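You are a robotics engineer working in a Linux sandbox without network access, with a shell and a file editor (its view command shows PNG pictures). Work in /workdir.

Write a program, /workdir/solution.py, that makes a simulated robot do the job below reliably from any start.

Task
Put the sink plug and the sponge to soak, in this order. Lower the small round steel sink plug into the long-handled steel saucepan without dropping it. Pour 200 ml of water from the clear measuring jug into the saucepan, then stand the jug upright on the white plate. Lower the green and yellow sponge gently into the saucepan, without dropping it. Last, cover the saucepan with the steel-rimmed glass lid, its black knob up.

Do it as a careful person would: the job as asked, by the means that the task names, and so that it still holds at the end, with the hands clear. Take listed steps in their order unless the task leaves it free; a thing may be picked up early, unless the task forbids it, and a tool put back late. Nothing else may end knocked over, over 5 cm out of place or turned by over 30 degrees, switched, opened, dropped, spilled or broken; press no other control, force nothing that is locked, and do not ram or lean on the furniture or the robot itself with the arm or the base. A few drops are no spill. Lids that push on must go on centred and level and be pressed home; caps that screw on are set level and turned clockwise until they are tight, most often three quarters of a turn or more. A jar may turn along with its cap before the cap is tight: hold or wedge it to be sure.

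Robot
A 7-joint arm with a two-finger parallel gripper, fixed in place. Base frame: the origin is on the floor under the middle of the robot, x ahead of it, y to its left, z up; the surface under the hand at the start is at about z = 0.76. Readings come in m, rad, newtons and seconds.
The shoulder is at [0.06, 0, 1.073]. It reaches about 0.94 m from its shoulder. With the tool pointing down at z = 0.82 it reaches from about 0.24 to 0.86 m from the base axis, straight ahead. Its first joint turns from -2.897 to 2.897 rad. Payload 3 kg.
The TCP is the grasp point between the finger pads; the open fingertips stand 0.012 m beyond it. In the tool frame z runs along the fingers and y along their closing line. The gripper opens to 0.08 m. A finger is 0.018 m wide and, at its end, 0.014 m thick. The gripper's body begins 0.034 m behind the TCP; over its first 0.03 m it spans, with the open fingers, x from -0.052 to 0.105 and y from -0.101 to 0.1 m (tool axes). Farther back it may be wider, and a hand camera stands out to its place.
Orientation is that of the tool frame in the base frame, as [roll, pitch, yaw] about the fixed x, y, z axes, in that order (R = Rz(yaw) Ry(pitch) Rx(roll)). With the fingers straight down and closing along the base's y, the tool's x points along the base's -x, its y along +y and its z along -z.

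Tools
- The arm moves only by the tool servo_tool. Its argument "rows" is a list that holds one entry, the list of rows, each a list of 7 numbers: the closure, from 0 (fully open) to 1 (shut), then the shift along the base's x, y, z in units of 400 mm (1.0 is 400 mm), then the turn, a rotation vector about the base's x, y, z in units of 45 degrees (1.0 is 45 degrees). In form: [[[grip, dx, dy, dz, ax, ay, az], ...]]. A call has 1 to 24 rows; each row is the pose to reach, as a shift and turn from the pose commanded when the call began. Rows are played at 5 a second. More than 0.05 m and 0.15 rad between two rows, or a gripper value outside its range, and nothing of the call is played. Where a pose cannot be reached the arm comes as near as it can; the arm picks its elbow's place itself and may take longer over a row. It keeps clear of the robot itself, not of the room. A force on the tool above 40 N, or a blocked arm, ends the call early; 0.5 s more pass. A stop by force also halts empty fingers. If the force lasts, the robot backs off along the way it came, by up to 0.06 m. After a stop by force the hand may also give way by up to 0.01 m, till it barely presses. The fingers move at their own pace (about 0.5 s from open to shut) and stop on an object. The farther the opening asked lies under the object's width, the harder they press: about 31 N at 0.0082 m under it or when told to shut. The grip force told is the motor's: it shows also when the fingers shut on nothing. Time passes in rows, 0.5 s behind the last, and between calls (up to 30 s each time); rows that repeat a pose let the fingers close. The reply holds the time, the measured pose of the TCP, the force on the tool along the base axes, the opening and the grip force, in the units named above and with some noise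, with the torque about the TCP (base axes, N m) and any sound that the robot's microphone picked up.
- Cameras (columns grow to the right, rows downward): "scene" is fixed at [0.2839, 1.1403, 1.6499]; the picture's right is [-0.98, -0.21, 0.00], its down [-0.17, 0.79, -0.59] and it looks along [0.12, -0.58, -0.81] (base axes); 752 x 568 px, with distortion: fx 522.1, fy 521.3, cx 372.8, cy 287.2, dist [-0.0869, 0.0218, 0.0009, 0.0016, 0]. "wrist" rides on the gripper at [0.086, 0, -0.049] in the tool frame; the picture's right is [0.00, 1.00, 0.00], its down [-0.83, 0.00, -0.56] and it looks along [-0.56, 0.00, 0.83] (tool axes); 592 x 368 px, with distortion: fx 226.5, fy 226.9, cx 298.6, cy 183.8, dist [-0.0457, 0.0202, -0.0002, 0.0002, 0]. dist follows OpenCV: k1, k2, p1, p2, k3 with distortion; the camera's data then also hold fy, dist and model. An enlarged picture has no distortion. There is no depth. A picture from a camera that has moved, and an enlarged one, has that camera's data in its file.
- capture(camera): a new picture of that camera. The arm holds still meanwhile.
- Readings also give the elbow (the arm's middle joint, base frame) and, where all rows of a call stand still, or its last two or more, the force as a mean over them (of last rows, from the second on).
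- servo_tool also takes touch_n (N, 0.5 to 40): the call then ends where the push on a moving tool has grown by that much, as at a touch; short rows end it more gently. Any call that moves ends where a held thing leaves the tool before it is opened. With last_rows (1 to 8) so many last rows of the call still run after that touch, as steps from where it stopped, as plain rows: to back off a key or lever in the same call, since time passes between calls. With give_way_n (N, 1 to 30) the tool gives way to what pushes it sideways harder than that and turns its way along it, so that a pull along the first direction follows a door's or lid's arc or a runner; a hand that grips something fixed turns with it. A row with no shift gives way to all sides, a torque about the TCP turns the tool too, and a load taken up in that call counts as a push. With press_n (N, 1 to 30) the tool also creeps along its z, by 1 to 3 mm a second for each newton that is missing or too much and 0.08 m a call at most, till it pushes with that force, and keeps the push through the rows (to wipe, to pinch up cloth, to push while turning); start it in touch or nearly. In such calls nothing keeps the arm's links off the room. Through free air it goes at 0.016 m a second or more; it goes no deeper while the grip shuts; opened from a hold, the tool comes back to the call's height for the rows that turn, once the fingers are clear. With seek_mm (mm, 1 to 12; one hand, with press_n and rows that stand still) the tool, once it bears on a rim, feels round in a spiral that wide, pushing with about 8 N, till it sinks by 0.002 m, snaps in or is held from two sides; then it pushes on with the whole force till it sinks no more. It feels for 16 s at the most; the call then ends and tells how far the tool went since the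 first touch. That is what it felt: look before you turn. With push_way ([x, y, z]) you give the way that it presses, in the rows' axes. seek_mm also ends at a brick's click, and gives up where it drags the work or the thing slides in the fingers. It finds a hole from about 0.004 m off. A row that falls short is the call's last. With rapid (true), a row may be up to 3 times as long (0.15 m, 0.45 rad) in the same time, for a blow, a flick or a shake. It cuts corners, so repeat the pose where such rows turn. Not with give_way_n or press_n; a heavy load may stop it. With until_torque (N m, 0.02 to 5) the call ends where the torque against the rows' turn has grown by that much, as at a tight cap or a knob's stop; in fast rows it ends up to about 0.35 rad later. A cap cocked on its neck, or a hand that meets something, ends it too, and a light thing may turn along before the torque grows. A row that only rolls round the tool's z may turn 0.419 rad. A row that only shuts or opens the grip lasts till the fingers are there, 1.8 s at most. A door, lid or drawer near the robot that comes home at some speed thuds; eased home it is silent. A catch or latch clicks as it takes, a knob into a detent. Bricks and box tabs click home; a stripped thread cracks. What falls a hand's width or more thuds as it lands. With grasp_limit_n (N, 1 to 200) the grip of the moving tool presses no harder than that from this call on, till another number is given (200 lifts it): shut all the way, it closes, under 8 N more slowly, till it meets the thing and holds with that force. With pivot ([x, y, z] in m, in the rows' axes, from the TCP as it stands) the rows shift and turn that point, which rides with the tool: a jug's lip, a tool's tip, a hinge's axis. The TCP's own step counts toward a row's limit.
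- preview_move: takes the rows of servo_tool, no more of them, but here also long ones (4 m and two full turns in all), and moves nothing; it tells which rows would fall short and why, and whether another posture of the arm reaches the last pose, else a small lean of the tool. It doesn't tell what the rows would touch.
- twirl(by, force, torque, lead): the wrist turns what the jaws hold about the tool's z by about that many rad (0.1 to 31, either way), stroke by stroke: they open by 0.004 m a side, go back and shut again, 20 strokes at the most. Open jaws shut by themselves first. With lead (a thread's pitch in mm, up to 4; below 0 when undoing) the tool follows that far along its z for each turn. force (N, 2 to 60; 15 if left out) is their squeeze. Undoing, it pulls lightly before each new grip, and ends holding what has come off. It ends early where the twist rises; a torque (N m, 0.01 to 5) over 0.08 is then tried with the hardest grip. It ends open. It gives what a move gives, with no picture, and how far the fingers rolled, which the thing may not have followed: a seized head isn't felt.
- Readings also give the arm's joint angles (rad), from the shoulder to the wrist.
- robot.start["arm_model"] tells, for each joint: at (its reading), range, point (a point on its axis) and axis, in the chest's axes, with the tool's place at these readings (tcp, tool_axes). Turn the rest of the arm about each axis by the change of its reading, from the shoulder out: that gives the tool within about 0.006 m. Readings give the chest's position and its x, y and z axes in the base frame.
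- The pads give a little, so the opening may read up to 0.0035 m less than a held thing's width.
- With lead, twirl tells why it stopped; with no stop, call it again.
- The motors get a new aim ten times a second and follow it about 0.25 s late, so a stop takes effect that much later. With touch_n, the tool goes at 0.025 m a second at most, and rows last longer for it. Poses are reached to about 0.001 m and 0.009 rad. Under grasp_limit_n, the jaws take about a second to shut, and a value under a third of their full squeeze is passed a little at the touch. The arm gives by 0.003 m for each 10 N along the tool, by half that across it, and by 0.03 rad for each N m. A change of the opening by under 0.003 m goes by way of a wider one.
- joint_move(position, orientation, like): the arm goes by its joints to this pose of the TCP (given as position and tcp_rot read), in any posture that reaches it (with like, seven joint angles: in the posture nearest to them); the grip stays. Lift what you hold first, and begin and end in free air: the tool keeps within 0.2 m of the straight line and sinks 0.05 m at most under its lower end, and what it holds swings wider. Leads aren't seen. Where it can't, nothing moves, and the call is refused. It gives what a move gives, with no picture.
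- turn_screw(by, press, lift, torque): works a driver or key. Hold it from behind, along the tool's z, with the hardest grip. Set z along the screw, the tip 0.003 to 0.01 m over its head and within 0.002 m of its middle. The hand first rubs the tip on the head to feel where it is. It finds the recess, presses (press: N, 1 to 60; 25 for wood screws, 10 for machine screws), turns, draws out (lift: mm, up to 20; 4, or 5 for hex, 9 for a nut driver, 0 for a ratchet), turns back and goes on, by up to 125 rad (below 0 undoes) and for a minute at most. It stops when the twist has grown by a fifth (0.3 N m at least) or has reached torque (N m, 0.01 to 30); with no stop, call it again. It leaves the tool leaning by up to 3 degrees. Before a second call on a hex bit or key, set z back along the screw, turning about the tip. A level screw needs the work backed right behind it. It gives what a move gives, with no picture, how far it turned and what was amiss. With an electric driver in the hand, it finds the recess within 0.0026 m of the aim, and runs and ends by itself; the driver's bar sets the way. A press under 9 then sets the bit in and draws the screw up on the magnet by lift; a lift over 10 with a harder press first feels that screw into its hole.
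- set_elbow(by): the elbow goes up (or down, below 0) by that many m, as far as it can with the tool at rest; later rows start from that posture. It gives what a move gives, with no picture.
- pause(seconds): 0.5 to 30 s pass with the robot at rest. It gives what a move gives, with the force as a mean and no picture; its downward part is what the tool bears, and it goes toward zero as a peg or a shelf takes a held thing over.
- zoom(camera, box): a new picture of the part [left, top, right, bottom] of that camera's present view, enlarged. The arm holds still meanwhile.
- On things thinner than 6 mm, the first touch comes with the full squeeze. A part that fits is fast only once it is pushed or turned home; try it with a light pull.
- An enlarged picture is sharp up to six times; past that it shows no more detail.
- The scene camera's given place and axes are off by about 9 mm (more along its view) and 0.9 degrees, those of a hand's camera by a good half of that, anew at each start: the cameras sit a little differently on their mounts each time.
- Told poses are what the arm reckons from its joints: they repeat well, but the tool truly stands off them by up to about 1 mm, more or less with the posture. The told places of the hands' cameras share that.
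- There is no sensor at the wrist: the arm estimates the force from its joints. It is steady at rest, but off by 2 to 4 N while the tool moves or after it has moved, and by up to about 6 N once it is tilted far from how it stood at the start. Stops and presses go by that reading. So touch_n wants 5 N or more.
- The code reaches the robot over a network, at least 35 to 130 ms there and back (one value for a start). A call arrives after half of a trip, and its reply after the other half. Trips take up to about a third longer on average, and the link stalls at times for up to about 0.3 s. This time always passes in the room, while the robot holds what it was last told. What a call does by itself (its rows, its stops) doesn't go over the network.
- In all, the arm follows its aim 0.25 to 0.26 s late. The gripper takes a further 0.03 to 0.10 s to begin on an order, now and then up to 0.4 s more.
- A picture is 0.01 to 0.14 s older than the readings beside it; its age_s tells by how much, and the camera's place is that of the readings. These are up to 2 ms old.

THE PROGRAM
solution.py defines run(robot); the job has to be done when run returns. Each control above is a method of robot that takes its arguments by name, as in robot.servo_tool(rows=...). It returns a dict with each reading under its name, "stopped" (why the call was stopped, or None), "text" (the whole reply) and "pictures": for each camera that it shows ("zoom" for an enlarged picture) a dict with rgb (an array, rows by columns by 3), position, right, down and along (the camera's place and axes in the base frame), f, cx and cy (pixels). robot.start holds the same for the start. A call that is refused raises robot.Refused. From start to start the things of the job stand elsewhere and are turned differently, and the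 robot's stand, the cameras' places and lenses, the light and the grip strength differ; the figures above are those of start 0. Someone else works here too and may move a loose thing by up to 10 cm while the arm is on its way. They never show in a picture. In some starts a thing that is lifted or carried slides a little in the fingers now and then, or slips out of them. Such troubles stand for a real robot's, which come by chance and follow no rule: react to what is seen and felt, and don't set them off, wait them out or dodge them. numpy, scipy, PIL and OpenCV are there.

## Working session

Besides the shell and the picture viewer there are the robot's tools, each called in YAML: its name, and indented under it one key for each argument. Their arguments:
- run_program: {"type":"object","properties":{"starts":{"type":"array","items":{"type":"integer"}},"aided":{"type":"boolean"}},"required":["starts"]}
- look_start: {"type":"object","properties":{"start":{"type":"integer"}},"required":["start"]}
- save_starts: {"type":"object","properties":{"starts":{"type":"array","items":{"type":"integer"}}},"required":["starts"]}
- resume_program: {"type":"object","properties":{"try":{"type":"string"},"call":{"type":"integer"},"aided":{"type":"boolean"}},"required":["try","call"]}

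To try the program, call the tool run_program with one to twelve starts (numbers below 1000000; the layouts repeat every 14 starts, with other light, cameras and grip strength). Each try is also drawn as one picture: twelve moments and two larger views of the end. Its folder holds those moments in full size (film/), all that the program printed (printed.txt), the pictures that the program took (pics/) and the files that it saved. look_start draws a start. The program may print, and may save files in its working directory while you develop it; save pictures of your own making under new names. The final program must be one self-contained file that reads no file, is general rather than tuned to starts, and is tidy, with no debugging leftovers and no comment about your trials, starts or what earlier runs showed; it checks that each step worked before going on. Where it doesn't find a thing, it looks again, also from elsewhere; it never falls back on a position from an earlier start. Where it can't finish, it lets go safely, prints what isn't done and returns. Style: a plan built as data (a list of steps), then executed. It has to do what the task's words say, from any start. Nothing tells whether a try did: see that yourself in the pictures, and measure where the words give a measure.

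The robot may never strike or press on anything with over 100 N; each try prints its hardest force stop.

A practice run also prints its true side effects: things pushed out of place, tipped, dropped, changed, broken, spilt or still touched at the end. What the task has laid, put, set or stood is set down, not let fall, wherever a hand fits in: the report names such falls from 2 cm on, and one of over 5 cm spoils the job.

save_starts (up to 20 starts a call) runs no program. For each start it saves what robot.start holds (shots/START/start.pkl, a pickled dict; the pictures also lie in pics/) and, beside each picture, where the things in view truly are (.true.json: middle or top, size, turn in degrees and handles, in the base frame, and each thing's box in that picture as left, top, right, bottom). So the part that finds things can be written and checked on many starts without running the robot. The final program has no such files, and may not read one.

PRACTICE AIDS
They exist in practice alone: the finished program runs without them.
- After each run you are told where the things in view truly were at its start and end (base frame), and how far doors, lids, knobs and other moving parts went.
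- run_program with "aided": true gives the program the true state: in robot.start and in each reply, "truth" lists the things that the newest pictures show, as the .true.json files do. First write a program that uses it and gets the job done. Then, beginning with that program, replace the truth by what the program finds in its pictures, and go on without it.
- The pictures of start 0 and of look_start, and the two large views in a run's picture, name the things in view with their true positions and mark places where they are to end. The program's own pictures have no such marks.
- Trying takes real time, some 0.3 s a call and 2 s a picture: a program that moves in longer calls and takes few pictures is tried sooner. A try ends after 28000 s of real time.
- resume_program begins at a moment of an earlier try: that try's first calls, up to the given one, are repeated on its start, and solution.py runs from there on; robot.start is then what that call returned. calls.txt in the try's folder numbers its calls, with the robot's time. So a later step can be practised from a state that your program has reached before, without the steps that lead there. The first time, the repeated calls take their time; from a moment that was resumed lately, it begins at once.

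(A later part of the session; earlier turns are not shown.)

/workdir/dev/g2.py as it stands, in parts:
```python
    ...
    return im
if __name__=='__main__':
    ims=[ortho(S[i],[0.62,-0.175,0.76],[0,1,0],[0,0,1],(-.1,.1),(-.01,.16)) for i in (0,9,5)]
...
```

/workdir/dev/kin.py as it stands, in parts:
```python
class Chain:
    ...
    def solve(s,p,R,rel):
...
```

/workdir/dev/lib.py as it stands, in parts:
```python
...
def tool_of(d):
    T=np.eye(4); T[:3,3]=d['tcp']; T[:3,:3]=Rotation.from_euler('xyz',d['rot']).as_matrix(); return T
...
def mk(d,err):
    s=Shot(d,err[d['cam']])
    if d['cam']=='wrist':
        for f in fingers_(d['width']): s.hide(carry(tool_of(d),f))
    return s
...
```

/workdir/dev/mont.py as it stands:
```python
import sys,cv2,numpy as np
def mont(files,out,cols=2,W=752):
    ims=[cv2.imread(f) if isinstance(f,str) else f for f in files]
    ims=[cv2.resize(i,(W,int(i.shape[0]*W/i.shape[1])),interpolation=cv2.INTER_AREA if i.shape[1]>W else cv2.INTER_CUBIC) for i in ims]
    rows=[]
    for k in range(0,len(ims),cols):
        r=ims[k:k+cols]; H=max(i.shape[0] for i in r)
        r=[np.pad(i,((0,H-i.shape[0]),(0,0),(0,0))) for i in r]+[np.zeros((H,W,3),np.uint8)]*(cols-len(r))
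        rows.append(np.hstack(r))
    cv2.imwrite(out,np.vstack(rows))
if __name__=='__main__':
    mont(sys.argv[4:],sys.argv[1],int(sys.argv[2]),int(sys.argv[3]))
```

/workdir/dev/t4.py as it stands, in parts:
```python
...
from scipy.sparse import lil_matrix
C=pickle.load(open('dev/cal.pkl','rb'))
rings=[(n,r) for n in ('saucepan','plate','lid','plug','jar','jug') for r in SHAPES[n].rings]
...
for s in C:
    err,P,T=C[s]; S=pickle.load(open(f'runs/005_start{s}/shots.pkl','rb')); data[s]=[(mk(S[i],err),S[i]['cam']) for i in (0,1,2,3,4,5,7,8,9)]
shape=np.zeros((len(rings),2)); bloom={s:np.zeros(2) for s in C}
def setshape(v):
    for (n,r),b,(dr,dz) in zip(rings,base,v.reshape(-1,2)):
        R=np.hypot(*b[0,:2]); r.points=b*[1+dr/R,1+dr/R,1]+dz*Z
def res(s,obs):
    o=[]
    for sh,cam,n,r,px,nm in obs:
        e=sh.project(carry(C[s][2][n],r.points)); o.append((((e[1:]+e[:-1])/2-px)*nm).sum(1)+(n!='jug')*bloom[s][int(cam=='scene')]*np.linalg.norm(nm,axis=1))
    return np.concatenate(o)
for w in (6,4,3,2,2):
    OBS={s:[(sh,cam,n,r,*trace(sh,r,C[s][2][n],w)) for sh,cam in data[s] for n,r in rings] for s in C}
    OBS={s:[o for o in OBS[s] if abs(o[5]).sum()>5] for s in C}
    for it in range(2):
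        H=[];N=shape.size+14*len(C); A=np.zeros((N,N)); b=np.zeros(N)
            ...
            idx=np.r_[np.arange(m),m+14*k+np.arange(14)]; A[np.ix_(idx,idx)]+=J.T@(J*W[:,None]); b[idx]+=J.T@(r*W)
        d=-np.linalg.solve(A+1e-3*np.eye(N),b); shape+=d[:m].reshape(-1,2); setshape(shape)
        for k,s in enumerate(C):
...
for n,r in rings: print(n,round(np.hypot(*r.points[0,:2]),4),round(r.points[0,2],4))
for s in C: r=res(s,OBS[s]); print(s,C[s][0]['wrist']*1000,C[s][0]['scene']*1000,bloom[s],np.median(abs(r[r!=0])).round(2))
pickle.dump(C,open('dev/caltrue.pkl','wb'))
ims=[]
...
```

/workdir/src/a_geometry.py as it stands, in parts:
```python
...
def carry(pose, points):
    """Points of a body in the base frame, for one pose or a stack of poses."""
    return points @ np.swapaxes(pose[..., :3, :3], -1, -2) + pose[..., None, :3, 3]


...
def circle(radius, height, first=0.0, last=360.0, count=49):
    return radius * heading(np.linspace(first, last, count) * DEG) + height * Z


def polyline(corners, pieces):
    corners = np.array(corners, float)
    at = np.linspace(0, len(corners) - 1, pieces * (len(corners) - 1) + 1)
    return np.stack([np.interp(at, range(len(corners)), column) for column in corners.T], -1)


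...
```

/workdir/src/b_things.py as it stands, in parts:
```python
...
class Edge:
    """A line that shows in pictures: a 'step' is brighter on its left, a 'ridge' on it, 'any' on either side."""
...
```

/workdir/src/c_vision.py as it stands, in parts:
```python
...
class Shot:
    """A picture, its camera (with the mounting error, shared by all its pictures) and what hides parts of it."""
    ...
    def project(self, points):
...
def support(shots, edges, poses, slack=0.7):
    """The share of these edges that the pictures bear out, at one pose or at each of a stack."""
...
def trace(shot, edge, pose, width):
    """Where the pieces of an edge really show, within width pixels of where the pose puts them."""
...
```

View /workdir/view/a.png

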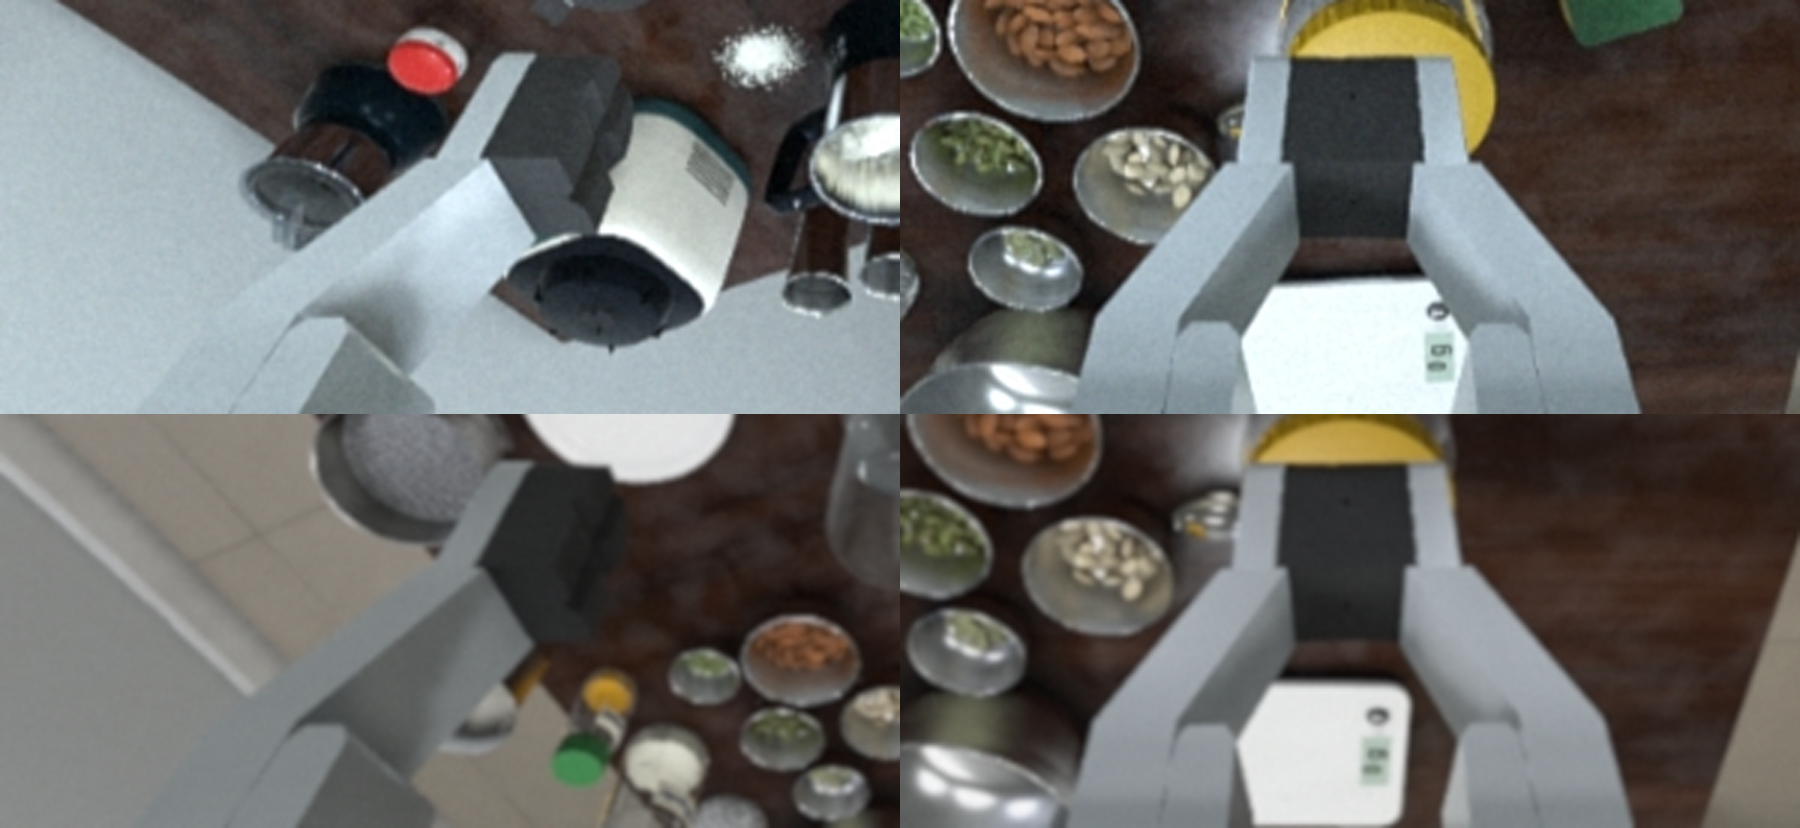

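```bash
cd /workdir && cat > dev/t5.py <<'E'
from lib import *
C=pickle.load(open('dev/caltrue.pkl','rb'))
data=[]
for s in C:
    S=pickle.load(open(f'runs/005_start{s}/shots.pkl','rb'))
    data+=[(s,Shot(S[i],C[s][0]['wrist']),tool_of(S[i]),S[i]['width']) for i in (1,2,4,8)]
c0=np.array([(0.009,0.0085,0.008),(0.009,0.0085,-0.008),(-0.009,0.0085,-0.008)])
sh=[d for d in data if d[0]==6]
pix={1:[(533/3,230+58/3),(484/3,230+157/3),(533/3,230+238/3)],3:[(150+390/3,230+60/3),(150+386/3,230+162/3),(150+398/3,230+238/3)]}
c0=least_squares(lambda c:np.concatenate([(sh[i][1].project(carry(sh[i][2],(c.reshape(3,3)+[0,sh[i][3]/2,0])*[1,-1,1]))-pix[i]).ravel() for i in pix]),c0.ravel()).x.reshape(3,3); print(c0*1000)
def edges_(c,w):
    c=c+[0,w/2,0]; o=[]
    for a,b in((c[0],c[1]),(c[2],c[3])):
        p=polyline([a,b],5); o+=[Edge(p*[1,-1,1]),Edge(p[::-1])]
    return o
c0=np.array([.85*c0[0]+.15*c0[1],.15*c0[0]+.85*c0[1],.85*c0[1]+.15*c0[2],.15*c0[1]+.85*c0[2]])
print([support([d[1]],edges_(c0,d[3]),d[2]).round(2) for d in sh])
if support([sh[1][1]],edges_(c0,sh[1][3]),sh[1][2])<0: c0=c0[[1,0,3,2]]
data=[d for d in data]
n=fit(lambda v:[(s,e,T) for _,s,T,w in data for e in edges_(c0+v.reshape(4,3),w)],np.full(12,0.001),(6,4,4))
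c=c0+n.reshape(4,3); print(c*1000)
for s,shot,T,w in data[1::4]+data[3::4]:
    o=[]
    for e in edges_(c,w):
        px,nm=trace(shot,e,T,6); q=shot.project(carry(T,e.points)); o.append(np.median((((q[1:]+q[:-1])/2-px)*nm).sum(1)))
    print(s,w,np.array(o))
E
python dev/t5.py
```

```text
[[ 7.88  7.85  8.33]
 [ 7.79  7.3  -5.96]
 [-8.99  6.67 -6.48]]
[np.float64(-0.3), np.float64(-0.38), np.float64(-0.18), np.float64(-0.69)]
[[10.91  8.05 -3.82]
 [10.87  8.02  6.18]
 [-6.48  6.9  -6.89]
 [ 5.26  6.86 -7.17]]
1 0.0799 [1.04 0.06 2.2  1.13]
2 0.0801 [-0.51 -0.21 -2.8  -2.73]
3 0.0799 [ 1.97  0.44  0.42 -1.14]
4 0.08 [-1.55  0.84 -0.58  1.54]
5 0.08 [-4.11  4.18 -4.29  3.19]
6 0.0801 [-4.81 -0.38 -1.95  2.16]
7 0.08 [-1.86  2.83 -3.45  1.01]
9 0.08 [ 0.03 -0.6   1.02  0.44]
10 0.0801 [-0.23  2.23 -1.84 -0.03]
12 0.08 [ 2.62  0.37  1.2  -0.72]
13 0.0801 [-1.3   0.36 -0.22  1.02]
14 0.0799 [0.56 0.44 1.   1.17]
1 0.0 [ 1.28 -1.62  1.17 -1.62]
2 0.0 [-1.9   1.15 -3.11  0.13]
3 0.0 [ 1.3  -1.2   0.95 -1.44]
4 0.0 [-1.56  1.86 -2.    1.61]
5 0.0 [-4.29  3.59 -4.41  3.37]
6 0.0 [-1.02 -0.15 -0.95 -0.2 ]
7 0.0 [-0.62  0.47 -0.84  0.2 ]
9 0.0 [-0.21  0.33 -0.78 -0.01]
10 0.0 [-1.33  1.08 -1.87  0.74]
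12 0.0 [ 0.81 -1.08  0.7  -1.16]
13 0.0 [ 0.2  -0.79  0.35 -0.93]
14 0.0 [ 0.22 -0.65  0.11 -0.56]
```

```bash
cd /workdir && python - <<'E'
s=open('dev/t4.py').read()
s=s.replace("C=pickle.load(open('dev/cal.pkl','rb'))","C=pickle.load(open('dev/caltrue.pkl','rb')); FD={}")
s=s.replace("for i in (0,1,2,3,4,5,7,8,9)]","for i in (0,1,2,3,4,5,7,8,9)]; FD[s]=[(Shot(S[i],err['wrist']),tool_of(S[i]),S[i]['width']) for i in (2,4,8)]")
s=s.replace("shape=np.zeros((len(rings),2));","""c0=np.array([[10.9,8.05,-3.82],[10.87,8.02,6.18],[-6.48,6.9,-6.89],[5.26,6.86,-7.17]])/1000; cc=c0.copy()
def fedges(w):
    c=cc+[0,w/2,0]; o=[]
    for a,b in((c[0],c[1]),(c[2],c[3])):
        p=polyline([a,b],5); o+=[Edge(p*[1,-1,1]),Edge(p[::-1])]
    return o
shape=np.zeros((len(rings)+6,2));""")
s=s.replace("def setshape(v):\n","def setshape(v):\n    cc[:]=c0+v.ravel()[-12:].reshape(4,3)\n")
s=s.replace("    return np.concatenate(o)\n","""    for (sh,T,w),tr in zip(FD[s],FO[s]):
        for ed,(px,nm) in zip(fedges(w),tr):
            e=sh.project(carry(T,ed.points)); o.append((((e[1:]+e[:-1])/2-px)*nm).sum(1)+bloom[s][0]*np.linalg.norm(nm,axis=1))
    return np.concatenate(o)
""")
s=s.replace("    for it in range(2):","    FO={s:[[trace(sh,e,T,7) for e in fedges(w_)] for sh,T,w_ in FD[s]] for s in C}\n    for it in range(3):")
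s=s.replace("d=-np.linalg.solve(A+1e-3*np.eye(N),b)","ii=np.arange(m-12,m); A[ii,ii]+=1e6; b[ii]+=1e6*shape.ravel()[ii]; d=-np.linalg.solve(A+1e-3*np.eye(N),b)")
s=s.replace("np.median(abs(r[r!=0])).round(2))","np.median(abs(r[r!=0])).round(2),np.abs(r[-60:]).mean().round(2))\nprint(cc*1000)")
s=s.replace("open('dev/caltrue.pkl','wb')","open('dev/caltrue2.pkl','wb')")
s=s[:s.index('ims=[]')]
open('dev/t6.py','w').write(s)
E
python dev/t6.py
```

```text
saucepan 0.0893 0.0928
plate 0.0947 0.02
lid 0.0894 0.0101
lid 0.08 0.01
plug 0.0334 0.0043
jar 0.0466 0.1408
jug 0.0589 0.1449
jug 0.0512 0.0041
1 [ -0.37   4.68   1.1  -17.99   4.44   7.14] [  6.56  -6.83  -2.37 -14.15 -17.75   9.26] [0.48 0.15] 0.4 0.56
2 [ 1.75  0.29 15.09  3.48  8.4   3.23] [ -6.87  -5.1  -18.23  -5.62 -10.42  -3.11] [0.58 0.27] 0.28 1.07
3 [-4.53 -6.03 -1.07 -0.71  1.7  -5.42] [  2.45   1.38  -6.64 -12.22   3.47  -8.19] [0.27 0.29] 0.3 0.54
4 [-1.73  2.1  -7.36  7.74 12.83 -9.27] [-6.6  -5.7  -6.78  6.7  19.89 -5.57] [0.2  0.22] 0.27 0.3
5 [-0.79  2.09  0.58 -0.2   2.9  -4.36] [-8.8   4.47 -0.01 -0.77  3.7  -8.32] [0.55 0.28] 0.36 0.52
6 [ 0.38  6.05  2.22 -2.57 -6.65  1.57] [ 5.55  3.   20.88  6.57 -9.5   2.14] [0.28 0.36] 0.34 1.51
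7 [ -1.75   1.63 -11.16   3.06   2.06  -6.45] [  4.47  -2.93  -0.57 -10.46   8.96  11.2 ] [0.32 0.24] 0.27 0.94
9 [ -1.47   2.76  -4.94   0.88 -14.65  -5.  ] [ -1.38   0.03 -16.42  -7.99  -5.7   -2.74] [0.2  0.34] 0.31 0.63
10 [-1.11 -1.66 -0.95  1.44 -2.44  3.11] [ 3.03  4.99  6.72 -2.2  -5.55 -0.66] [0.28 0.22] 0.29 0.65
12 [ 0.59 -2.09  5.99 -7.51  1.97 -4.69] [-5.14 -4.32 -2.33 -4.72  6.35 -6.91] [0.54 0.04] 0.34 0.6
13 [ 3.71 -1.43  2.96 -7.14 -1.94 -1.78] [  8.81  -2.6  -17.76  12.45   1.65  -5.22] [0.4  0.13] 0.28 0.65
14 [ 0.04  1.31 -9.45 -2.02 -5.91 -7.52] [ 1.16  3.65  5.86 -3.21 -0.99  6.26] [0.5  0.11] 0.31 0.37
[[11.29  8.08 -3.82]
 [11.25  8.07  6.18]
 [-6.48  6.89 -7.26]
 [ 5.26  6.83 -7.31]]
```

```bash
cd /workdir && cat > dev/t7.py <<'E'
from lib import *
C=pickle.load(open('dev/caltrue2.pkl','rb'))
def ortho(sh,pose,o,u,v,ur,vr,res):
    U,V=np.meshgrid(np.arange(*ur,res),np.arange(vr[1],vr[0],-res))
    uv=sh.project(carry(pose,(np.array(o)+U[...,None]*np.array(u)+V[...,None]*np.array(v)).reshape(-1,3))).reshape(*U.shape,2).astype(np.float32)
    return cv2.remap(sh.picture['rgb'][...,::-1].astype(np.float32),uv,None,cv2.INTER_CUBIC),cv2.remap(sh.clear,uv,None,cv2.INTER_LINEAR)[...,None]
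def grid(im,ur,vr,res):
    im=np.clip(im,0,255).astype(np.uint8)
    for a in np.arange(np.ceil(ur[0]*100),ur[1]*100):
        X_=int(round((a/100-ur[0])/res)); cv2.putText(im,str(int(a)),(X_-5,12),0,0.4,(0,255,255))
        for b in np.arange(np.ceil(vr[0]*100),vr[1]*100):
            Y_=int(round((vr[1]-b/100)/res)); cv2.circle(im,(X_,Y_),1,(0,255,0),-1); cv2.putText(im,str(int(b)),(0,Y_+4),0,0.4,(0,255,255))
    return im
D={s:[mk(d,C[s][0]) for d in pickle.load(open(f'runs/005_start{s}/shots.pkl','rb'))] for s in C}
def avg(name,idx,o,u,v,ur,vr,res,gain):
    L=[ortho(D[s][i],C[s][2][name],o,u,v,ur,vr,res) for s in C for i in idx]
    return grid(gain*sum(a*w for a,w in L)/(sum(w for a,w in L)+1e-6),ur,vr,res)
if __name__=='__main__':
  ims=[avg('jug',(7,9),(0,0,.145),X,Y,(-.085,.115),(-.07,.07),.00022,2),avg('jug',(7,9),(0,0,.135),X,Y,(-.085,.115),(-.07,.07),.00022,2),
     avg('saucepan',(0,2,4),(0,0,.088),X,Y,(-.1,.3),(-.1,.1),.00044,1),avg('saucepan',(0,2,4),(0,0,.147),X,Y,(0,.4),(.1,.35),.00044,1),avg('sponge',(0,1,4,9),(0,0,.032),X,Y,(-.1,.1),(-.05,.05),.00022,1.5)]
  mont(ims,'view/a.png',2,900)
E
rm -f view/a.png; python dev/t7.py
```

```text
(no output)
```

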